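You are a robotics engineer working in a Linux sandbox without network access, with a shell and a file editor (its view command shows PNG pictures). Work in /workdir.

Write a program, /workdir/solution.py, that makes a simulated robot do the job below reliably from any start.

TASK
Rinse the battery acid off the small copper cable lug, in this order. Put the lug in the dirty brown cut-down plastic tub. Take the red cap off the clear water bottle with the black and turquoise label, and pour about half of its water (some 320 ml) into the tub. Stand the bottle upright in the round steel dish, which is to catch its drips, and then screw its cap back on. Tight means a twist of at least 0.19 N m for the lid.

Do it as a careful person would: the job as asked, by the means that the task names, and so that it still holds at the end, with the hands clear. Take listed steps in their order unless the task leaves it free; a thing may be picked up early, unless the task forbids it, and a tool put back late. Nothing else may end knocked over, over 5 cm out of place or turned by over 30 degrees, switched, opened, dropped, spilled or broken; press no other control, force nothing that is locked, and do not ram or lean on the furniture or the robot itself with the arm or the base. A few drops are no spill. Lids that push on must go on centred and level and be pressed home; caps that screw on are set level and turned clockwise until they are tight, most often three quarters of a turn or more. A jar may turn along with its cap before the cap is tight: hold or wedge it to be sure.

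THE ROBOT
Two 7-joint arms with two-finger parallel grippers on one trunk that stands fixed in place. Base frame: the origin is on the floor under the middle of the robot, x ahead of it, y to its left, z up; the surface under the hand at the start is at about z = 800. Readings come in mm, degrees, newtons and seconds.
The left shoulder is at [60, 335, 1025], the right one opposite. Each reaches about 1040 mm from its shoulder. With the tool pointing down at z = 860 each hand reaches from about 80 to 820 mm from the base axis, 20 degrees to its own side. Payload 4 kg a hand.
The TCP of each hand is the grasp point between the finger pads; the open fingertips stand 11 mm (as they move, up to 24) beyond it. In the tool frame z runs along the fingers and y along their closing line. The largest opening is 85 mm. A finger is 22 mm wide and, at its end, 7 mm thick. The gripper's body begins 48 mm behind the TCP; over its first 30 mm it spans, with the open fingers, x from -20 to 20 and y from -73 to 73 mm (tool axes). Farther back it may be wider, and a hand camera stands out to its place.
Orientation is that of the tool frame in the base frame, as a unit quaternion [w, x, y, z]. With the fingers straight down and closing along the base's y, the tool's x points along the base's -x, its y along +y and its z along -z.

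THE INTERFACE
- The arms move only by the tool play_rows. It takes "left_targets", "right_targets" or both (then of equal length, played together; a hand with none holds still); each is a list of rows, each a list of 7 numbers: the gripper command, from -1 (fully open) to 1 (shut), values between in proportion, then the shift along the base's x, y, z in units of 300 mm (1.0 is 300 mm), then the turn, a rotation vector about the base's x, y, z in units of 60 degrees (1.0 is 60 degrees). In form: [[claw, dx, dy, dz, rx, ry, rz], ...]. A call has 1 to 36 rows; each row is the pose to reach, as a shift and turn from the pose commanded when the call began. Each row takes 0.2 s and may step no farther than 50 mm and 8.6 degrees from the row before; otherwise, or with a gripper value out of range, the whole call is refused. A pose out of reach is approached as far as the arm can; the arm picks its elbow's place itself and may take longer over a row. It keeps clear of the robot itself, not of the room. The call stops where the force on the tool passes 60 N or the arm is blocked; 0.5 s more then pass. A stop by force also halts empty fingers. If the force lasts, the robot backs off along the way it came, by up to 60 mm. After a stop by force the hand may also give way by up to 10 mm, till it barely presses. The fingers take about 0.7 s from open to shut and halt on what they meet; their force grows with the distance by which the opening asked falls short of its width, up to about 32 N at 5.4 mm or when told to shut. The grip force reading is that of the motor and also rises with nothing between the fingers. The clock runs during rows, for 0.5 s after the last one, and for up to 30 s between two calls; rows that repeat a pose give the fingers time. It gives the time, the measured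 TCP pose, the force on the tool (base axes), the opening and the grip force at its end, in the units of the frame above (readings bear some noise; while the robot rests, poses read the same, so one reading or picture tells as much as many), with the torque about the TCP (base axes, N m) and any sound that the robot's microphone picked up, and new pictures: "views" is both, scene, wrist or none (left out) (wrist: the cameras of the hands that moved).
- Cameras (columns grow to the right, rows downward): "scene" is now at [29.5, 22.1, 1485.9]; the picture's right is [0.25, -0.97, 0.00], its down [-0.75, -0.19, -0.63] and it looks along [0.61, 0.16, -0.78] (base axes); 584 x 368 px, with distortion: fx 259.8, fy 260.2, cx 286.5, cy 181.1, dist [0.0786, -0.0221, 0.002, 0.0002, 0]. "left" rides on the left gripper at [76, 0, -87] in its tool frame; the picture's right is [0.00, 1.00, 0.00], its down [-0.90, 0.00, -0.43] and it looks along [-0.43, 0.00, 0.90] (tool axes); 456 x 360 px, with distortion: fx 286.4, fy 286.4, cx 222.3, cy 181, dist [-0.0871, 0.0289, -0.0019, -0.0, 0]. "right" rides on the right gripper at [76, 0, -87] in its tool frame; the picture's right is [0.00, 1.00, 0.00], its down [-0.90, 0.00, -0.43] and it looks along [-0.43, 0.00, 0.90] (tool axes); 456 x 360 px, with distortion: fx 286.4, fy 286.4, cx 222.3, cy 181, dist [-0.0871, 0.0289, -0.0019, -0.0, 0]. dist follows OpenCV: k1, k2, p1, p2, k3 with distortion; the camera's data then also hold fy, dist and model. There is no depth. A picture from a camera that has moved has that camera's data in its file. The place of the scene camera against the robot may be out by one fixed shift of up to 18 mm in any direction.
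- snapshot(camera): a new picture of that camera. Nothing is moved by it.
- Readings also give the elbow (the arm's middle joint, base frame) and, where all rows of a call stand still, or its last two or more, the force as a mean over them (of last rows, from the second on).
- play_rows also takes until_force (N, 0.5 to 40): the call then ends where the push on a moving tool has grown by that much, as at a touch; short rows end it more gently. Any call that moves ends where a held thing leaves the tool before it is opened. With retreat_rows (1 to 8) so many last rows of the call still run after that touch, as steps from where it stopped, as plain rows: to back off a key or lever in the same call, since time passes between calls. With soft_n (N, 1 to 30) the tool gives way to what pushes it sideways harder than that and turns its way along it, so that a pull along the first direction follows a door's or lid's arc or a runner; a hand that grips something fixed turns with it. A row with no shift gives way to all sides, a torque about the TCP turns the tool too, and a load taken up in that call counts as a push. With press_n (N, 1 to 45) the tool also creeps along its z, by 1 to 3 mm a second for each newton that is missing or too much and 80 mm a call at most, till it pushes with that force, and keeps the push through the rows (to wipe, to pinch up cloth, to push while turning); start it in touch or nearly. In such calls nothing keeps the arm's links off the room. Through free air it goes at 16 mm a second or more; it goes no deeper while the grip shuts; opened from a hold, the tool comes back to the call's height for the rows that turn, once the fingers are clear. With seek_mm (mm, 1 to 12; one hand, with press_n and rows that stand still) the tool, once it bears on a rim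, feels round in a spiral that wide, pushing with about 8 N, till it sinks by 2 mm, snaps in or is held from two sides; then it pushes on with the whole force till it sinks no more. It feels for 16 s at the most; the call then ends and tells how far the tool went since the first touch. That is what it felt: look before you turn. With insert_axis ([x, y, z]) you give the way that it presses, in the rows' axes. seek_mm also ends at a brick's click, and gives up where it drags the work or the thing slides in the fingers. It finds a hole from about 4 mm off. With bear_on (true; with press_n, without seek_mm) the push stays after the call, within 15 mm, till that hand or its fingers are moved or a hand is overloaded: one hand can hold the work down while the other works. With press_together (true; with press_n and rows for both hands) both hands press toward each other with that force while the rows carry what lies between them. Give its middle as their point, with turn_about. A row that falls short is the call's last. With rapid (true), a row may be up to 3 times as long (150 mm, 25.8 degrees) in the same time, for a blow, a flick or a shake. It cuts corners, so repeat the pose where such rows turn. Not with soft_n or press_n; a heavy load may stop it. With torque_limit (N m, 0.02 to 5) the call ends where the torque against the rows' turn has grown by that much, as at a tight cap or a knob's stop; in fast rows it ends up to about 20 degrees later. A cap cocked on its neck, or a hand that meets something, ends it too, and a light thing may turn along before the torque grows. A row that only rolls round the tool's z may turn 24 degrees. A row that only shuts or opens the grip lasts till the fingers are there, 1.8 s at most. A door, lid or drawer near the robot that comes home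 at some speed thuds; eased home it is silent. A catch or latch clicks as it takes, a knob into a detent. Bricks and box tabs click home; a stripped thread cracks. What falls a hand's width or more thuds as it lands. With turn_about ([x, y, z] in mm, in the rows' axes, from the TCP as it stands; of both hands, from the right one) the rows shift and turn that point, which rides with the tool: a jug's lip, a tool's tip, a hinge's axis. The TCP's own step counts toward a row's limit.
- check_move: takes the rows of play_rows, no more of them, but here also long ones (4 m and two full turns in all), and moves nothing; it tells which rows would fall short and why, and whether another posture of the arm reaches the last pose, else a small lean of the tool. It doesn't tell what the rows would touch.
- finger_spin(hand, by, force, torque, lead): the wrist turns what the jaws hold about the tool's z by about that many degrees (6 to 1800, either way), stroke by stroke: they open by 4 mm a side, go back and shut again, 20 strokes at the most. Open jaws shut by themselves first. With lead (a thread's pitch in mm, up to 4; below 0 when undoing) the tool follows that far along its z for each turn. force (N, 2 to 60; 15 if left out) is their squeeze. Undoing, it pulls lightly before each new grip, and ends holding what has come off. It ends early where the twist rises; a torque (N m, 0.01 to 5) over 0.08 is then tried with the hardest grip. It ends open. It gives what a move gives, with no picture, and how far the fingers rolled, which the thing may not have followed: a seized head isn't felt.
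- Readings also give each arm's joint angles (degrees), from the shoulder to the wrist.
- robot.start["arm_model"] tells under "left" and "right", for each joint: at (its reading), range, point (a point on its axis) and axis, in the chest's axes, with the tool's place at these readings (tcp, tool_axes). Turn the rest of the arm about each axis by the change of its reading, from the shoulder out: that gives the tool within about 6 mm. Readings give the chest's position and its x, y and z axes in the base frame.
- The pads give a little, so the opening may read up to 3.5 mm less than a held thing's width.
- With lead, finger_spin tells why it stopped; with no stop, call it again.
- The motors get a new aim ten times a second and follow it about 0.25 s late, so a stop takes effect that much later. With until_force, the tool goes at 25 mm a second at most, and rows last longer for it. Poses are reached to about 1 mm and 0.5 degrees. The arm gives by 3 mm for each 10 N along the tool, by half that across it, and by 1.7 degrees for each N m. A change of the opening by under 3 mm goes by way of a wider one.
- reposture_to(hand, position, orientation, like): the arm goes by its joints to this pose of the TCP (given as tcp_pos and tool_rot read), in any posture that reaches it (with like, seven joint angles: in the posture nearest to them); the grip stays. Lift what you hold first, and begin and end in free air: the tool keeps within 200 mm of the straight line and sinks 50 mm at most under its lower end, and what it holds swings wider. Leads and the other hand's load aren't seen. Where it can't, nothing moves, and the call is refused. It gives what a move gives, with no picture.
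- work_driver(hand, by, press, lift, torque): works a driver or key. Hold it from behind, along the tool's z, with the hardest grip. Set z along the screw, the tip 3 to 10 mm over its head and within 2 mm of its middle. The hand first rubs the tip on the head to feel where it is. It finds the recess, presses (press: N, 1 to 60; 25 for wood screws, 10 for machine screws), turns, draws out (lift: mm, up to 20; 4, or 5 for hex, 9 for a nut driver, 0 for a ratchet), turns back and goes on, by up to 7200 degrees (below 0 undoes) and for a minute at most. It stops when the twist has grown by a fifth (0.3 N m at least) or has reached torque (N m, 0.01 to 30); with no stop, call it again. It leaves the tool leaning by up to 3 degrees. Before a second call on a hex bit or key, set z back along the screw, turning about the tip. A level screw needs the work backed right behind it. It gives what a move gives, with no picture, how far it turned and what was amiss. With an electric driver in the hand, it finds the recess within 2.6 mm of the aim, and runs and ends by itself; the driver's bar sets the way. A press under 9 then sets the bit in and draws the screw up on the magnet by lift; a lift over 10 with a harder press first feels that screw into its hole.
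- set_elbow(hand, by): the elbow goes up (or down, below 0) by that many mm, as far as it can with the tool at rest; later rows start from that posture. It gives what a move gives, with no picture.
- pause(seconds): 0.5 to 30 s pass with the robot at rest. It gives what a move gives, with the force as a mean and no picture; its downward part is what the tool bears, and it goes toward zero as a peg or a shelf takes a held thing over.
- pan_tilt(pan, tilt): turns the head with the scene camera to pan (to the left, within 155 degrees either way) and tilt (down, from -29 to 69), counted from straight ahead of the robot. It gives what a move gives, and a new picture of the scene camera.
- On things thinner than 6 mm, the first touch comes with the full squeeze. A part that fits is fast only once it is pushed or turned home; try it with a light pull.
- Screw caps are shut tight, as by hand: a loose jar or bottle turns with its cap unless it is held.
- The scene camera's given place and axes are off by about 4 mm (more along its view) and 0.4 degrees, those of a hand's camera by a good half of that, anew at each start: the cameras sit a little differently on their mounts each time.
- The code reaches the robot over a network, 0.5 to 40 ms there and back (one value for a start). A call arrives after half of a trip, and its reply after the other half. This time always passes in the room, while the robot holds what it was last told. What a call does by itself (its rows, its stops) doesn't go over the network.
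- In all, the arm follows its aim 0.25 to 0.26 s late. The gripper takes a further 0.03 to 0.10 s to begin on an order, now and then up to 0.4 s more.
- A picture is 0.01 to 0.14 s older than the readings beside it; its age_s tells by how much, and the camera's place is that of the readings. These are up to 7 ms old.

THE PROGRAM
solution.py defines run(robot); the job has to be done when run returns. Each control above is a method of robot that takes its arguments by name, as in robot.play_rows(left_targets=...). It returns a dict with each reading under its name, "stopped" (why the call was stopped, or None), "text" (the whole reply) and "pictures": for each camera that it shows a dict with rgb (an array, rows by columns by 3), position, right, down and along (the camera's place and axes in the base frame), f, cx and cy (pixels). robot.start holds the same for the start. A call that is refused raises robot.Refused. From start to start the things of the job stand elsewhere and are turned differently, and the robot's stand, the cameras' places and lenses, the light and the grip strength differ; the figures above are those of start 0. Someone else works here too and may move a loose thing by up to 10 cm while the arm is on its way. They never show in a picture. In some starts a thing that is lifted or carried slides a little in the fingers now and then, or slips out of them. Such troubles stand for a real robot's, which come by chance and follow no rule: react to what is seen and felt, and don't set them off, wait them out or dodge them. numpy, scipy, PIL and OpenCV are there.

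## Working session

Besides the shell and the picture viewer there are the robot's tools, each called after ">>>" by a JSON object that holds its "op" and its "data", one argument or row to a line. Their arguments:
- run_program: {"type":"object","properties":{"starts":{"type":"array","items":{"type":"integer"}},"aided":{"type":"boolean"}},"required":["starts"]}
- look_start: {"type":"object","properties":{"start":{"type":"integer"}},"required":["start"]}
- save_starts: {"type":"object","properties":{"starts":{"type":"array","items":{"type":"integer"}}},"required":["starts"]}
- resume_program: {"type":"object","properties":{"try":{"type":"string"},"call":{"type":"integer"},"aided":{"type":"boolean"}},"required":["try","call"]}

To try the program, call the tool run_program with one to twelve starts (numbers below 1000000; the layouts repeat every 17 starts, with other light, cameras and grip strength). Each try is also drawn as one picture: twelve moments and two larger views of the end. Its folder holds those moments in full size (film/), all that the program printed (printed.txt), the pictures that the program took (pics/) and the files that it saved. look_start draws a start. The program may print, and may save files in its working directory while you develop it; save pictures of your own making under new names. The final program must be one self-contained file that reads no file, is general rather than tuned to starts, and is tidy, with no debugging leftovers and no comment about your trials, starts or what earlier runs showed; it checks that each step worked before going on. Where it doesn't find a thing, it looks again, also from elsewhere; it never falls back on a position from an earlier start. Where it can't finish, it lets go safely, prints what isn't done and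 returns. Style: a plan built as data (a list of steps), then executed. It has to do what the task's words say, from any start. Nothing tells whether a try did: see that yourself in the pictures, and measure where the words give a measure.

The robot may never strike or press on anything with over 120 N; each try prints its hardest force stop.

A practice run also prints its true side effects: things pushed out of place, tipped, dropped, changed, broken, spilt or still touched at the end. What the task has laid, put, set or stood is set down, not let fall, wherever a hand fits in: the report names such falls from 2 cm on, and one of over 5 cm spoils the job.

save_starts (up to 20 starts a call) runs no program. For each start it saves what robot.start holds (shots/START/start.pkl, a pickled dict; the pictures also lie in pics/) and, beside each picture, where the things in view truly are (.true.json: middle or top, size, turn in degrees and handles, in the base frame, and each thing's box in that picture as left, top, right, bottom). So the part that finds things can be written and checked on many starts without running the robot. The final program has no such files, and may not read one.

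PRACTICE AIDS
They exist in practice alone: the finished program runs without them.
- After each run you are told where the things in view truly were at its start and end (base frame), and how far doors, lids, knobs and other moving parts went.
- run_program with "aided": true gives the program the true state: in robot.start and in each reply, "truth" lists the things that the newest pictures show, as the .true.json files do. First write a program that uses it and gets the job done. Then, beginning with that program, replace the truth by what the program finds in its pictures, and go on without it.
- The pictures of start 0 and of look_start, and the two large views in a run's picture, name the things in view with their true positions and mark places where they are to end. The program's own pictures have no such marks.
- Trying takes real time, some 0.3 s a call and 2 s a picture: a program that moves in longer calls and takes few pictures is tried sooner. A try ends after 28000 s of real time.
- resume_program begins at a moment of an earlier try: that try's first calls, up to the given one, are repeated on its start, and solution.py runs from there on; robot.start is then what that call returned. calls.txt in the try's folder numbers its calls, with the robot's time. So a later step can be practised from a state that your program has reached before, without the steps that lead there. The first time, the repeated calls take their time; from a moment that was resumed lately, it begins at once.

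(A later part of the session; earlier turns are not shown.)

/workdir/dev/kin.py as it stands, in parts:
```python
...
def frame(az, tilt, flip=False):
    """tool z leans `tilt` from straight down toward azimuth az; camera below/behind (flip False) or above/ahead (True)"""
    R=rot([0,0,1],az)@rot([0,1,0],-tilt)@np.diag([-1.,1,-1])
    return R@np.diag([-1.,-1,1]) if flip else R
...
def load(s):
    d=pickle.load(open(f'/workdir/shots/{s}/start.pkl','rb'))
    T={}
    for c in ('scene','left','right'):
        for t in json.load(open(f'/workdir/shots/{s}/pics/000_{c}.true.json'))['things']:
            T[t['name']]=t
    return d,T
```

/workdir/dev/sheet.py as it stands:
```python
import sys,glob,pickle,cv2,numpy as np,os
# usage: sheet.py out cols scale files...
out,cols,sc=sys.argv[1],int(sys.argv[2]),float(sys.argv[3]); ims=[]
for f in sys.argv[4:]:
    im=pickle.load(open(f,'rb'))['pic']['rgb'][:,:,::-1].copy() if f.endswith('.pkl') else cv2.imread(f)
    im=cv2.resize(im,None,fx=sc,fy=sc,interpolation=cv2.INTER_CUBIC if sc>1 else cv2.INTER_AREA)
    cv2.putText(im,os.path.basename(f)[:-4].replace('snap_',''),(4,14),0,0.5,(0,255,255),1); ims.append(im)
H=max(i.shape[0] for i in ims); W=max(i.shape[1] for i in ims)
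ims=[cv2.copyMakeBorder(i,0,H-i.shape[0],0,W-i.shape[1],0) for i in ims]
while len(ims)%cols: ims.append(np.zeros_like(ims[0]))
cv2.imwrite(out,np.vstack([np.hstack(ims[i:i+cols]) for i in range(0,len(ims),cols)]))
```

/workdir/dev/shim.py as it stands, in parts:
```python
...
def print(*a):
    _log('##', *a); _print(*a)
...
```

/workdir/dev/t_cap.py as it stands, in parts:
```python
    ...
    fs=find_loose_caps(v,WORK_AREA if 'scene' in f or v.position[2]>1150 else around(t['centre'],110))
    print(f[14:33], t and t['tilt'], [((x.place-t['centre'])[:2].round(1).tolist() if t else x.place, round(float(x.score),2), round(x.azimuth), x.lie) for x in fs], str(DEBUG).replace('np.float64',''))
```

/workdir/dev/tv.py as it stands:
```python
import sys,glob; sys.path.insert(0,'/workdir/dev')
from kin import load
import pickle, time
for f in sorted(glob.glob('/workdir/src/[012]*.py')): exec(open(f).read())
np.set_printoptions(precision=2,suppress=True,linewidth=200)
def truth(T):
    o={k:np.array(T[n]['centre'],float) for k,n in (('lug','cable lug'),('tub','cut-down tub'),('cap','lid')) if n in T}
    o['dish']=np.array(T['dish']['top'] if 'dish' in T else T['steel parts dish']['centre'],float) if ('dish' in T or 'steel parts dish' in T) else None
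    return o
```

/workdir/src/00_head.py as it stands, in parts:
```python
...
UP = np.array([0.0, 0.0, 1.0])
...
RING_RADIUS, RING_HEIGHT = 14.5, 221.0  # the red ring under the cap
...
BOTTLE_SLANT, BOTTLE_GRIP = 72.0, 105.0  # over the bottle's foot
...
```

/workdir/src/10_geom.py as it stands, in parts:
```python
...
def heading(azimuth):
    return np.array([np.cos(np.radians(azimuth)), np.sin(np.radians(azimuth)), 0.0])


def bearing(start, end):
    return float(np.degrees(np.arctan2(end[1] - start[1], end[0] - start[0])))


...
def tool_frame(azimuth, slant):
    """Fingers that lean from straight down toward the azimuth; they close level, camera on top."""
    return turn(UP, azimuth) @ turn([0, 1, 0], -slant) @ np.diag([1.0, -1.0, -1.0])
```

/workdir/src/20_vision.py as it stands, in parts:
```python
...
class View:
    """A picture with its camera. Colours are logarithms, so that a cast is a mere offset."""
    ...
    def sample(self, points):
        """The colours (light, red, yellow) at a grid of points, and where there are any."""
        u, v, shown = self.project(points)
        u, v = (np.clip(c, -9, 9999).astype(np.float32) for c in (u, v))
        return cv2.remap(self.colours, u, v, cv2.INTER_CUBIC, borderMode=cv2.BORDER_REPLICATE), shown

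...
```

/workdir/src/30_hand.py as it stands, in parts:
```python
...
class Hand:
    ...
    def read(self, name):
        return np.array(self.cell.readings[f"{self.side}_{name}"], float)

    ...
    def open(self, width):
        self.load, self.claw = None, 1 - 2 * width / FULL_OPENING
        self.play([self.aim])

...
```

View /workdir/view/g.png

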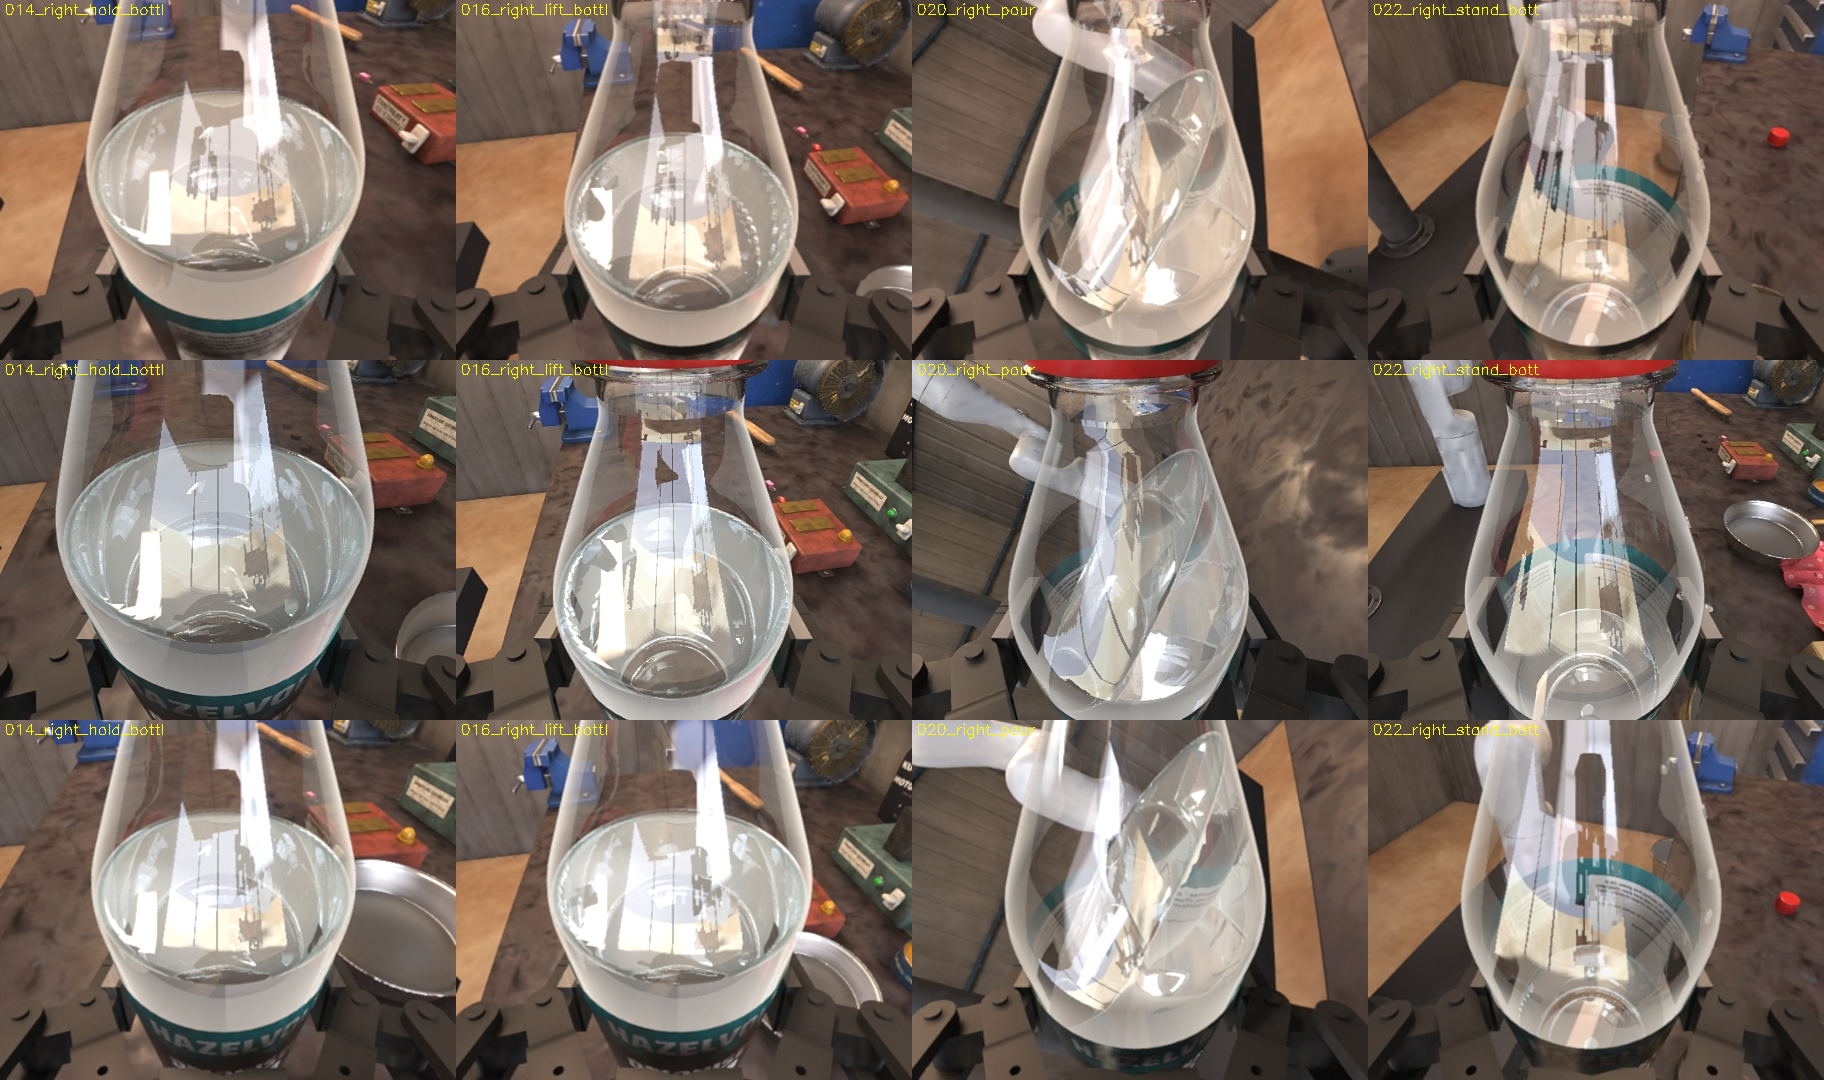

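```bash
cd /workdir && F='s/ F\[[^]]*\] T\[[^]]*\]//; s/np.float64//g; s/; (tub|dish|lug)[^;]*//g; s/ +/ /g'; grep -n -B9 -A12 -m1 'slipped' runs/014_start10/log.txt | sed -E "$F" | cut -c1-210; echo; grep -n -B7 -A8 -m1 'slipped' runs/014_start7/log.txt | sed -E "$F" | cut -c1-210
cat > dev/moved.py <<'EOF'
import sys,glob,pickle,numpy as np
for run in sys.argv[1:]:
    last={}; out=[]
    for f in sorted(glob.glob(f'/workdir/runs/{run}/snap_*')):
        d=pickle.load(open(f,'rb')); s=d['state']
        for n,t in d['truth'].items():
            if n=='dishtop': continue
            c=np.array(t['centre'],float)
            if n in last and np.linalg.norm(c-last[n])>4 and (n in('tub','dish') or d['step'][:6] in('survey','hold_b') or (n=='lug' and d['step'][:3]=='put')): out.append(f"{n}@{s['clock']:.0f}s{(c-last[n]).astype(int).tolist()}")
            last[n]=c
    print(run,*out)
EOF
python3 dev/moved.py 014_start{2,5,6,7,8,10,11,12} 010_start{1,2,3,4,5,6,7,9}; for s in 2 5 6 7 8 10 11 12; do head -1 runs/014_start$s/log.txt | grep -o "'\(lug\|tub\|bottle\|dish\)': {'centre': \[[^]]*\]" | tr -d "'{" | sed 's/centre://' | tr '\n' ' '; echo; grep -m3 'snap [0-9]* right' runs/014_start$s/log.txt | tail -1 | cut -c1-170; done
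```

```text
83- 105.7 play_r l 19 p[ 427.5 231.4 1052.9] w50.5/0 e[ 78 335 1446] q[ 3 2 12 111 -34 62 89]
84- 106.6 play_r l 1 p[ 427.6 231.5 1053.1] w34.3/29 e[ 78 335 1446] q[ 3 2 12 111 -34 62 89]
85- 110.2 play_r l 15 p[ 427.9 232.2 1053.9] w34.3/29 e[ 3 189 1419] q[-72 -20 -87 110 5 52 -55]
86- 112.0 play_r l 6 {'until_force': 4} p[ 427.5 231. 1076.2] w34.3/29 e[ -2 204 1421] q[-69 -19 -84 107 5 56 -54]
87- 112.9 play_r l 2 p[ 426.9 232.1 1100.1] w34.3/29 e[ -4 210 1421] q[-67 -18 -81 103 6 60 -53]
88-[113s/120] unscrew_cap True
89-===== set the cap aside
90- 116.5 play_r l 13 p[ 509.9 400.4 1099.6] w34.3/28 e[ 94 371 1442] q[-42 7 -18 97 -26 61 65]
91- 118.6 play_r l 8 p[509.9 399.4 870.2] w33.8/0 e[ 197 478 1392] q[-45 29 -27 121 -39 19 91]
92:## Tried to set the cap aside, but the cap slipped out of the fingers.
93- 119.8 play_r l 8 p[510.6 400.2 907.6] w0.1/22 e[ 176 446 1415] q[-44 23 -23 119 -36 26 86]
94- > stopped in row 4 (left hand): the held thing left the tool; the commanded pose is now the measured one
95-## Tried to set the cap aside, but the left hand did not get there: stopped in row 4 (left hand): the held thing left the tool; the commanded pose is now the measured one.
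96- 121.7 play_r l 7 p[ 510.1 400.5 1097.8] w0.1/21 e[ 97 367 1441] q[-41 7 -17 97 -26 60 65]
97-[122s/133] set_cap_aside True
98-===== lift the bottle
99- 123.0 play_r l 4 p[ 509.3 400.6 1207.5] w0.1/21 e[ 88 360 1446] q[-40 6 -16 78 -23 79 57]
100- 125.7 play_r l 11 p[ 399.2 500.4 1207.6] w0.1/21 e[ -5 262 1437] q[-51 -12 -16 94 -9 68 10]
101- 127.3 play_r r 5 p[428. 231. 931.6] w70.9/28 e[ 466 -357 1128] q[ -3 76 -72 104 14 -7 64]
102- 129.4 play_r r 8 p[ 427.8 231. 1018.2] w70.9/28 e[ 437 -367 1207] q[ -4 66 -75 102 9 -1 59]
103- 129.4 snap 16 right lug [530. 60. 809.] y40.0 t0; bottle [ 428. 233. 1034.] y32.0 t0; lid [474. 452. 811.] y163.0 t180
104- gauge 0.0 true 0.2 band0 25.0 [0.41]

178- 229.8 play_r l 4 p[537.5 522.4 886.1] w34.2/44 e[ 172 531 1378] q[-59 34 -32 109 -17 24 67]
179-[230s/586] pick_up_cap True
180-===== set the cap on the neck
181- 231.9 play_r l 8 p[ 537.7 521.1 1117.8] w34.2/44 e[ 118 430 1429] q[-59 16 -30 84 -16 63 55]
182- 234.7 play_r l 16 p[ 570.5 211.4 1116.6] w0.1/35 e[ 134 366 1439] q[-21 12 -36 90 1 51 12]
183- > heard: thud
184- > stopped in row 12 (left hand): the held thing left the tool; the commanded pose is now the measured one
185:## Tried to set the cap on the neck, but the cap slipped out of the fingers.
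186-===== pick up the cap
187- 236.0 play_r l 1 p[ 571.3 213.6 1115.6] w50.6/0 e[ 135 365 1436] q[-22 12 -36 90 0 51 12]
188- 237.5 play_r l 5 p[ 478.6 236.2 1207.8] w50.6/0 e[ 21 317 1444] q[-26 -5 -33 88 -6 66 7]
189- 237.5 snap 31 left lug [ 454. -330. 809.] y1.0 t0; bottle [622. 42. 936.] y169.0 t1
190- spot cap None ERR None shift [ 0.8 -0.6 0.4]
191- 240.1 play_r l 10 p[ 399. 503.4 1209.4] w50.6/0 e[ -7 276 1436] q[-42 -12 -10 94 -6 68 8]
192- 241.3 snap 32 scene tub [ 465. -331. 837.] y51.0 t0; bottle [622. 42. 936.] y169.0 t1; lid [441. 419. 811.] y67.0 t180
193- 242.7 play_r l 4 p[ 354.2 416.2 1210.1] w50.6/0 e[ -68 232 1413] q[-39 -22 -10 100 -11 72 14]
014_start2 lug@36s[28, 280, 96] lug@47s[0, 0, -92]
014_start5 lug@37s[-59, 212, 97] lug@48s[-1, -3, -93]
014_start6 lug@37s[44, 303, 98] lug@48s[-1, -1, -94]
014_start7 lug@38s[93, -279, 97] lug@49s[1, 1, -93]
014_start8 lug@36s[-62, 125, 97] lug@47s[2, -4, -93]
014_start10 lug@39s[66, 430, 97] lug@50s[2, -3, -93]
014_start11 lug@37s[-121, 302, 97] lug@48s[-1, -1, -93]
014_start12 lug@35s[-62, 226, 96] lug@47s[0, -1, -92]
010_start1 lug@33s[-40, 127, 98] lug@43s[1, 1, -94]
010_start2 lug@36s[27, 280, 96] lug@46s[2, -2, -92] tub@133s[2, -17, 0] tub@183s[166, 27, 0]
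010_start3 lug@35s[145, 236, 98] lug@45s[2, 1, -94]
010_start4 lug@37s[60, 311, 98] lug@47s[0, 2, -94]
010_start5 lug@37s[-60, 212, 97] lug@48s[0, -3, -93] tub@181s[178, -19, 0] dish@181s[24, 10, 0]
010_start6 lug@37s[44, 304, 97] lug@48s[-1, -1, -93]
010_start7 lug@37s[95, -278, 97] lug@48s[1, 1, -93]
010_start9 lug@47s[8, 310, 96] lug@58s[0, -2, -92]
lug:  [407.0, -317.0, 805.0] tub:  [427.0, -41.0, 837.0] bottle:  [469.0, 171.0, 921.0] 
  26.7 snap 3 right lug [ 407. -317.  805.] y176.0 t0; tub [427. -41. 837.] y105.0 t0; bottle [469. 171. 921.] y-103.0 t0; lid [ 469.  171. 1035.] y-103.0 t0
lug:  [494.0, -170.0, 805.0] tub:  [441.0, 47.0, 837.0] bottle:  [382.0, 310.0, 921.0] 
  27.0 snap 3 right lug [ 494. -170.  805.] y-37.0 t0; tub [441.  47. 837.] y-25.0 t0; bottle [382. 310. 921.] y47.0 t0; lid [ 382.  310. 1035.] y47.0 t0; dish [652. 138.
lug:  [469.0, -436.0, 805.0] tub:  [518.0, -128.0, 837.0] bottle:  [437.0, 363.0, 921.0] 
  26.6 snap 3 right lug [ 469. -436.  805.] y-78.0 t0; tub [ 518. -128.  837.] y165.0 t0; bottle [437. 363. 921.] y-131.0 t0; lid [ 437.  363. 1035.] y-131.0 t0
lug:  [360.0, -52.0, 805.0] tub:  [465.0, -331.0, 837.0] bottle:  [448.0, 395.0, 921.0] 
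  26.6 snap 3 right lug [360. -52. 805.] y112.0 t0; tub [ 465. -331.  837.] y51.0 t0; bottle [448. 395. 921.] y-172.0 t0; lid [ 448.  395. 1035.] y-172.0 t0; dish [623.  
lug:  [536.0, -330.0, 805.0] tub:  [484.0, -203.0, 837.0] bottle:  [478.0, 137.0, 921.0] dish:  [645.0, 92.0, 822.0] 
  25.6 snap 3 right lug [ 536. -330.  805.] y-74.0 t0; tub [ 484. -203.  837.] y-90.0 t0; bottle [478. 137. 921.] y-6.0 t0
lug:  [462.0, -367.0, 805.0] tub:  [533.0, 68.0, 837.0] bottle:  [427.0, 232.0, 921.0] 
  28.9 snap 3 right lug [ 462. -367.  805.] y-41.0 t0; tub [533.  68. 837.] y-101.0 t0; bottle [427. 232. 921.] y32.0 t0; lid [ 427.  232. 1035.] y32.0 t0
lug:  [597.0, -409.0, 805.0] tub:  [483.0, -102.0, 837.0] bottle:  [451.0, 165.0, 921.0] dish:  [671.0, 226.0, 821.0] 
  27.0 snap 3 right lug [ 597. -409.  805.] y-49.0 t0; tub [ 483. -102.  837.] y23.0 t0; bottle [451. 165. 921.] y-157.0 t0; lid [ 451.  165. 1035.] y-157.0 t0
lug:  [485.0, -149.0, 805.0] tub:  [417.0, 70.0, 837.0] bottle:  [515.0, 210.0, 921.0] dish:  [675.0, 279.0, 821.0] 
  27.0 snap 3 right lug [ 485. -149.  805.] y-148.0 t0; tub [417.  70. 837.] y-131.0 t0; bottle [515. 210. 921.] y0.0 t0; lid [ 515.  210. 1035.] y0.0 t0
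```

```bash
cd /workdir && python3 dev/sheet.py view/g2.png 4 1 runs/014_start{2,12,8}/snap_0{19,21}_left* runs/014_start2/snap_02{3,5}_left* runs/014_start12/snap_02{7,9}_left* runs/014_start6/snap_02{3,5}_left*; grep -h -i 'spil' runs/014_start*/{printed.txt,log.txt} | head -3; ls runs/014_start2 | grep -v snap
```

```text
calls.txt
film
film.png
log.txt
pics
printed.txt
solution.py
```

View /workdir/view/g2.png

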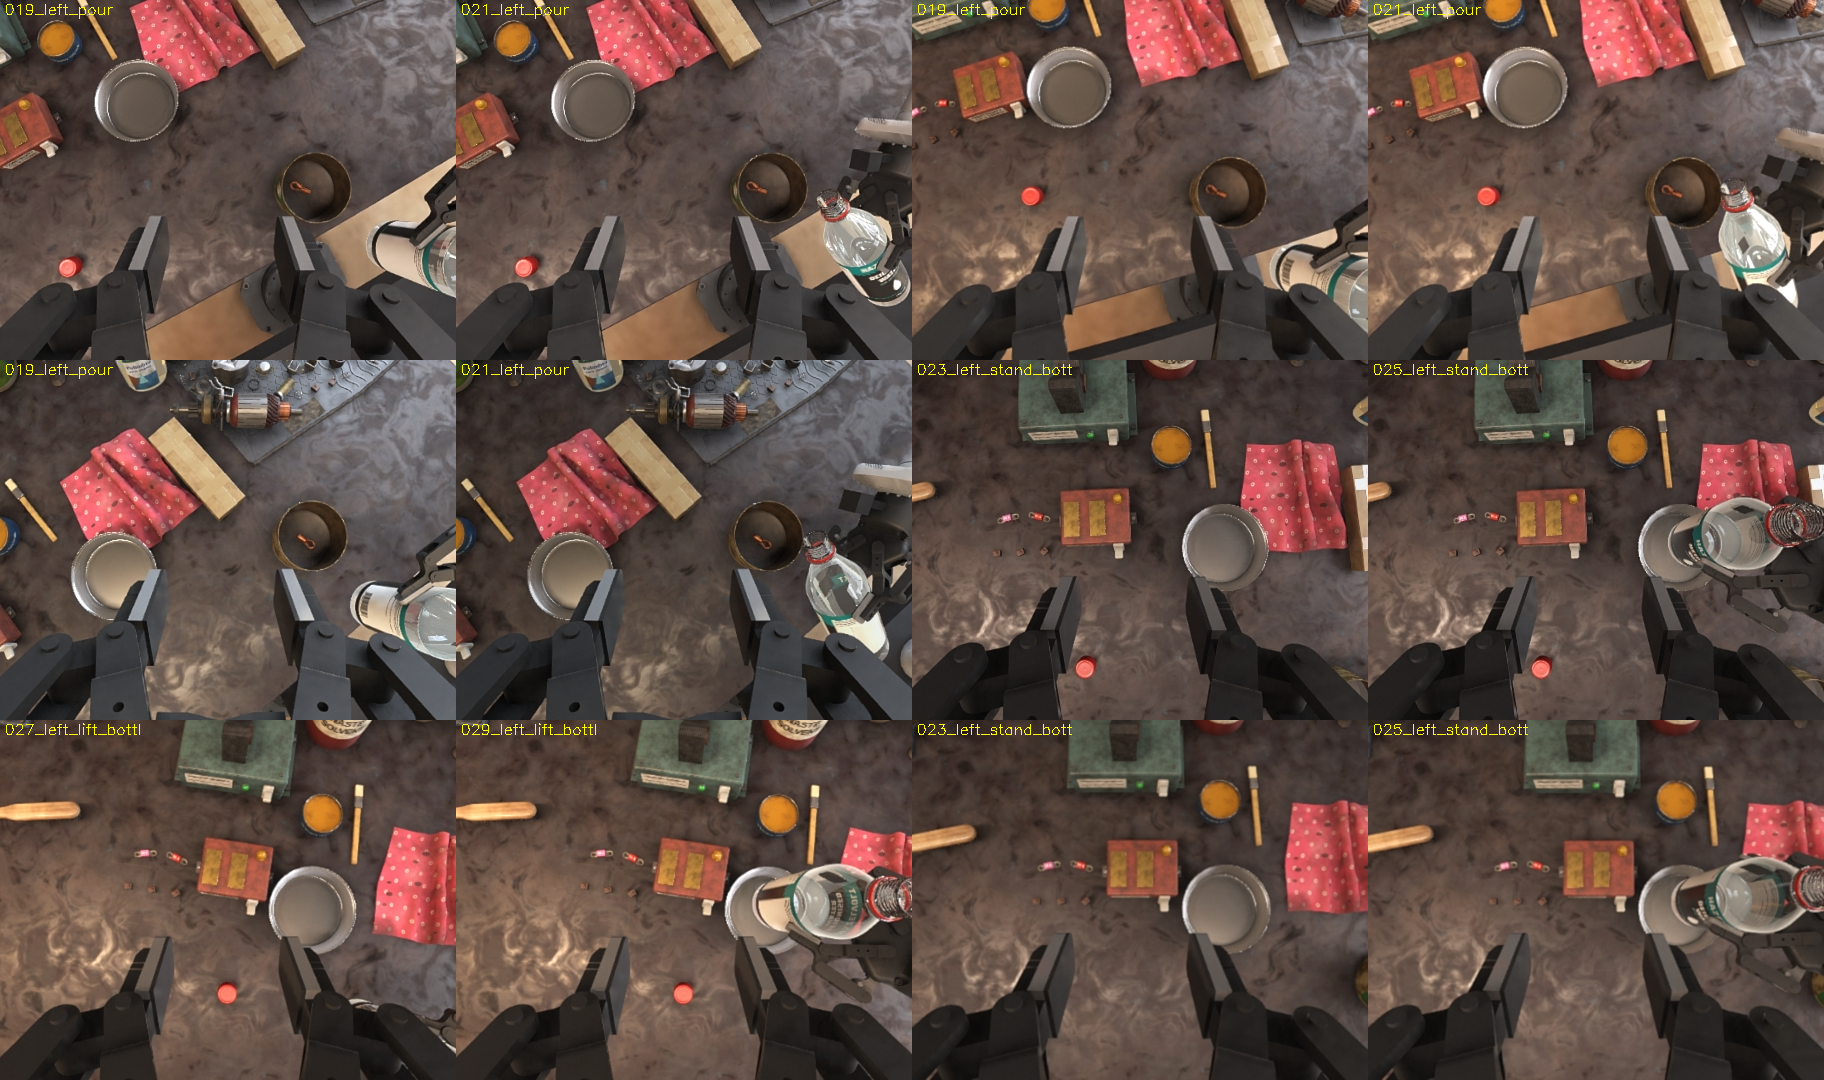

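```bash
cd /workdir && cat > dev/t_ring.py <<'EOF'
exec(open('/workdir/dev/tv.py').read())
from collections import namedtuple
Pose=namedtuple('Pose','position frame')
def R_(q): w,x,y,z=q; return Rotation.from_quat([x,y,z,w]).as_matrix()
def ring_rise(view, pose):
    upright = pose.frame @ tool_frame(0, BOTTLE_SLANT).T
    facing = bearing((0, 0), (view.position - pose.position) @ upright)
    rises = np.arange(50.0, 135.0, 0.5)
    arcs = np.array([[RING_RADIUS * heading(facing + a) + rise * UP for a in range(-20, 21, 4)] for rise in rises])
    colours, shown = view.sample(pose.position + arcs @ upright.T)
    line = ndimage.white_tophat(np.median(colours[..., 1] * shown, axis=1), 25)
    return rises[line > 0.7 * line.max()].mean(), line.max()
for run in sys.argv[1:]:
    out=[]; neg=0
    for f in sorted(glob.glob(f'/workdir/runs/{run}/snap_*')):
        d=pickle.load(open(f,'rb')); s=d['state']; t=d['truth'].get('bottle')
        if not t or not 60<s['right_opening']<78 or 'scene' in f or 'hold' in f: continue
        pose=Pose(np.array(s['right_tcp_pos']),R_(s['right_tool_rot'])); U=pose.frame@tool_frame(0,72).T
        true=16-(U.T@(np.array(t['centre'],float)-pose.position))[2]
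        tilt=np.degrees(np.arccos(U[2,2])); v=View(d['pic'])
        if 'left' in f:
            if tilt<30: continue
            if d.get('shift') is not None: v.position+=R_(s['left_tool_rot'])@d['shift']
        r,sc=ring_rise(v,pose)
        if 'left' in f or true>22: out.append(f"{f.split('snap_')[1][:5]} {116-r:.0f}/{true:.0f}({sc:.2f})")
        else: neg=max(neg,sc)
    print(run,f'neg {neg:.2f}',*out,sep=' | ')
EOF
python3 dev/t_ring.py 014_start{2,5,6,7,8,10,11,12} 010_start{1,2,3,4,5,7,9} 012_start6
```

```text
014_start2 | neg 0.26 | 021_l 21/19(0.85)
014_start5 | neg 0.17 | 021_l 4/6(0.91)
014_start6 | neg 0.20 | 021_l 2/-0(0.99)
014_start7 | neg 0.31 | 021_l 13/7(1.00)
014_start8 | neg 0.16 | 016_r 27/27(1.12) | 017_r 27/27(1.12) | 018_r 27/27(1.24) | 020_r 27/28(1.31) | 021_l 32/28(0.92) | 022_r 28/28(1.25) | 023_r 28/28(1.17) | 024_r 28/28(1.15)
014_start10 | neg 0.29 | 021_l 2/0(0.95)
014_start11 | neg 0.18 | 021_l 3/-1(0.91)
014_start12 | neg 0.21 | 021_l 7/5(1.00)
010_start1 | neg 0.00 | 014_l 4/-0(0.93)
010_start2 | neg 0.00 | 015_l 25/30(0.77)
010_start3 | neg 0.00 | 014_l 6/1(1.00)
010_start4 | neg 0.00 | 014_l 6/3(1.03)
010_start5 | neg 0.00 | 014_l 35/37(0.76)
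010_start7 | neg 0.00 | 014_l 4/1(1.01)
010_start9 | neg 0.00 | 016_l 5/1(0.94)
012_start6 | neg 0.00
```

```bash
cd /workdir && for s in 2 5 6 7 8 10 11 12; do grep -B1 "r [0-9]* {'until_force': 3.5}" runs/014_start$s/log.txt | grep -v '^--' | sed -E 's/ e\[[^]]*\]//; s/ q\[[^]]*\]//; s/ T\[[^]]*\]//; s/ +/ /g; s/\{.*\}//' | paste - - | head -2; done; grep -A2 -m1 'left the tool' runs/011_start6/log.txt | cut -c1-200; grep -B1 -m1 'left the tool' runs/011_start6/log.txt | cut -c1-200; cat dev/feas.py
```

```text
 201.0 play_r r 4 p[713.9 148.3 964.1] w70.9/27 F[-0.5 0.3 -4.5]	 203.3 play_r r 15  p[714.4 149. 939.1] w70.9/28 F[-0.5 -0.4 -2.3]
 214.4 play_r r 4 p[709.8 148.3 963.3] w70.9/27 F[-0.1 0.6 -3.9]	 216.6 play_r r 15  p[710.3 148.2 939.2] w70.9/28 F[ 0.9 0.7 -3.2]
 195.8 play_r r 4 p[653.9 137.3 964. ] w69.2/23 F[ 0.6 0.1 -3.3]	 198.7 play_r r 16  p[654.3 138.2 926.2] w69.2/22 F[ 0.3 -0.2 -2.7]
 196.3 play_r r 4 p[659.6 174.5 964.8] w69.2/21 F[-0.6 0.2 -3.4]	 198.7 play_r r 15  p[659.9 174.5 937.1] w69.2/21 F[-1. -0.2 -3. ]
 209.4 play_r r 4 p[658. 174.9 964. ] w69.2/21 F[ 0.2 0. -3.7]	 211.7 play_r r 15  p[658.2 175.8 936.8] w69.2/21 F[ 0.2 0.4 -2.6]
 206.7 play_r r 4 p[621.1 39.6 968.8] w68.5/21 F[ 0. -0.4 -3.4]	 209.6 play_r r 17  p[622.2 39.3 933.2] w68.5/21 F[-0.6 -0.2 -2.5]
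 197.5 play_r r 5 p[477.3 136.6 977.3] w69.1/24 F[ 0.1 -0.9 -3. ]	 200.7 play_r r 22  p[478. 136.9 933.6] w69.1/24 F[ 0.4 0.5 -3.6]
 217.6 play_r r 4 p[642.1 92.6 962.8] w68.9/29 F[ 0.3 -0.7 -4.2]	 220.7 play_r r 15  p[641.8 93.5 921.4] w68.9/30 F[-0.5 0. -2.5]
 186.3 play_r r 4 p[724. 175.5 970.2] w70.8/27 F[ 0.4 0.1 -2.9]	 189.6 play_r r 17  p[722.9 175.8 923.6] w70.8/27 F[ 0.7 -0.2 -3.1]
 198.9 play_r r 4 p[672. 224.6 964.3] w70.9/23 F[ 0.7 -0.5 -3. ]	 202.3 play_r r 15  p[672.4 225.7 918.6] w70.9/23 F[-0.2 0. -2.4]
 198.5 play_r r 6 p[514.4 209. 959. ] w69.1/24 F[-0.5 -0.8 -3.3]	 201.9 play_r r 18  p[513.9 209.8 911.3] w69.1/24 F[-0.5 -1.2 -3.5]
 219.8 play_r r 4 p[675.7 277.6 964. ] w68.6/27 F[-0.3 -0.4 -3.8]	 222.5 play_r r 15  p[675.2 278.9 931.2] w68.6/27 F[ 0.2 -0.3 -1.5]
      > stopped in row 9 (right hand): the held thing left the tool; the commanded pose is now the measured one
 124.2 play_r r 9  p[ 437.4  362.1 1004.5] w61.5/0 e[ 371 -179 1266] F[ 0.2  0.1 -0.4] T[-0.02, 0.03, -0.02] q[ 27  56 -53  93 -14 -28  54]
      > stopped in row 9 (right hand): the held thing left the tool; the commanded pose is now the measured one
# offline reach / clearance check over all layouts with jitter
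import sys,glob,json; sys.path.insert(0,'/workdir/dev')
for f in sorted(glob.glob('/workdir/src/*.py')): exec(open(f).read())
import pickle
class R: start=pickle.load(open('/workdir/shots/0/start.pkl','rb'))
rng=np.random.default_rng(0); from collections import Counter; bad=Counter(); n=0
for s in range(17):
    T={}
    for f in glob.glob(f'/workdir/shots/{s}/pics/*.true.json'):
        j=json.load(open(f)); j=j if isinstance(j,list) else j.get('things',j)
        for t in j: T[t['name']]=np.array(t.get('centre',t.get('top')),float)
    for k in range(int(sys.argv[1]) if len(sys.argv)>1 else 1):
        c=Cell(R); c.places={LUG:T['cable lug'].copy(),TUB:T['cut-down tub'].copy(),BOTTLE:T['lid'].copy(),DISH:T.get('dish',T.get('steel parts dish')).copy()}
        moved=None
        if k:
            moved=[LUG,TUB,BOTTLE,DISH][k%4]; c.places[moved]+=heading(rng.uniform(0,360))*rng.uniform(40,100); p=c.places[moved]
            if p[0]<340+moved.radius*0.5 or any(apart(p,q)<moved.radius+o.radius+5 for o,q in c.places.items() if o is not moved) or (moved is not DISH and p[0]>640): continue
        n+=1
        c.bare_places=[np.array([x,y,BENCH]) for y in range(400,641,40) for x in (510,480,540)]
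        def t(name,f):
            try: return f()
            except Trouble as e: bad[name]+=1; print(s,moved and moved.name,name,e,{a.name:b[:2].round().tolist() for a,b in c.places.items()}) if bad[name]<3 else 0
        for az in (0,45,90,135): t('lug',lambda:lug_grip(c,Find(c.places[LUG],1,az)))
        t('tub',lambda:over_tub(c,0)); b=c.places[BOTTLE]
        t('span',lambda:(stroke_span(c,b,1050),stroke_span(c,b,1110))); t('grip',lambda:bottle_grip(c,b,BENCH,70,170)); t('pour',lambda:pour_azimuth(c))
        p=t('aside',lambda:first_fit(c,c.left,[g for pl in free_places(c) for g in bench_grips(c,pl)[:5]]))
        d=c.places[DISH]; t('dish',lambda:bottle_grip(c,d,DISH_FLOOR,bearing(c.right.shoulder,d)+20,115)); c.places[BOTTLE]=d
        t('span2',lambda:stroke_span(c,d,1068)); t('regrip',lambda:bottle_grip(c,d,DISH_FLOOR,70,170))
        if p: t('pick',lambda:first_fit(c,c.left,bench_grips(c,p.position)))
        q=t('tip',lambda:first_fit(c,c.left,[Pose(at_height(pl,824),tool_frame(70,60)) for pl in free_places(c)]))
        if q: t('tip2',lambda:first_fit(c,c.left,[slanted_grip(q.position,11,70,-30)]))
        if not k: print(s,p.position[:2],round(bearing((0,0),p.frame[:,2])),q.position[:2],end='; ')
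print(n,bad)
```

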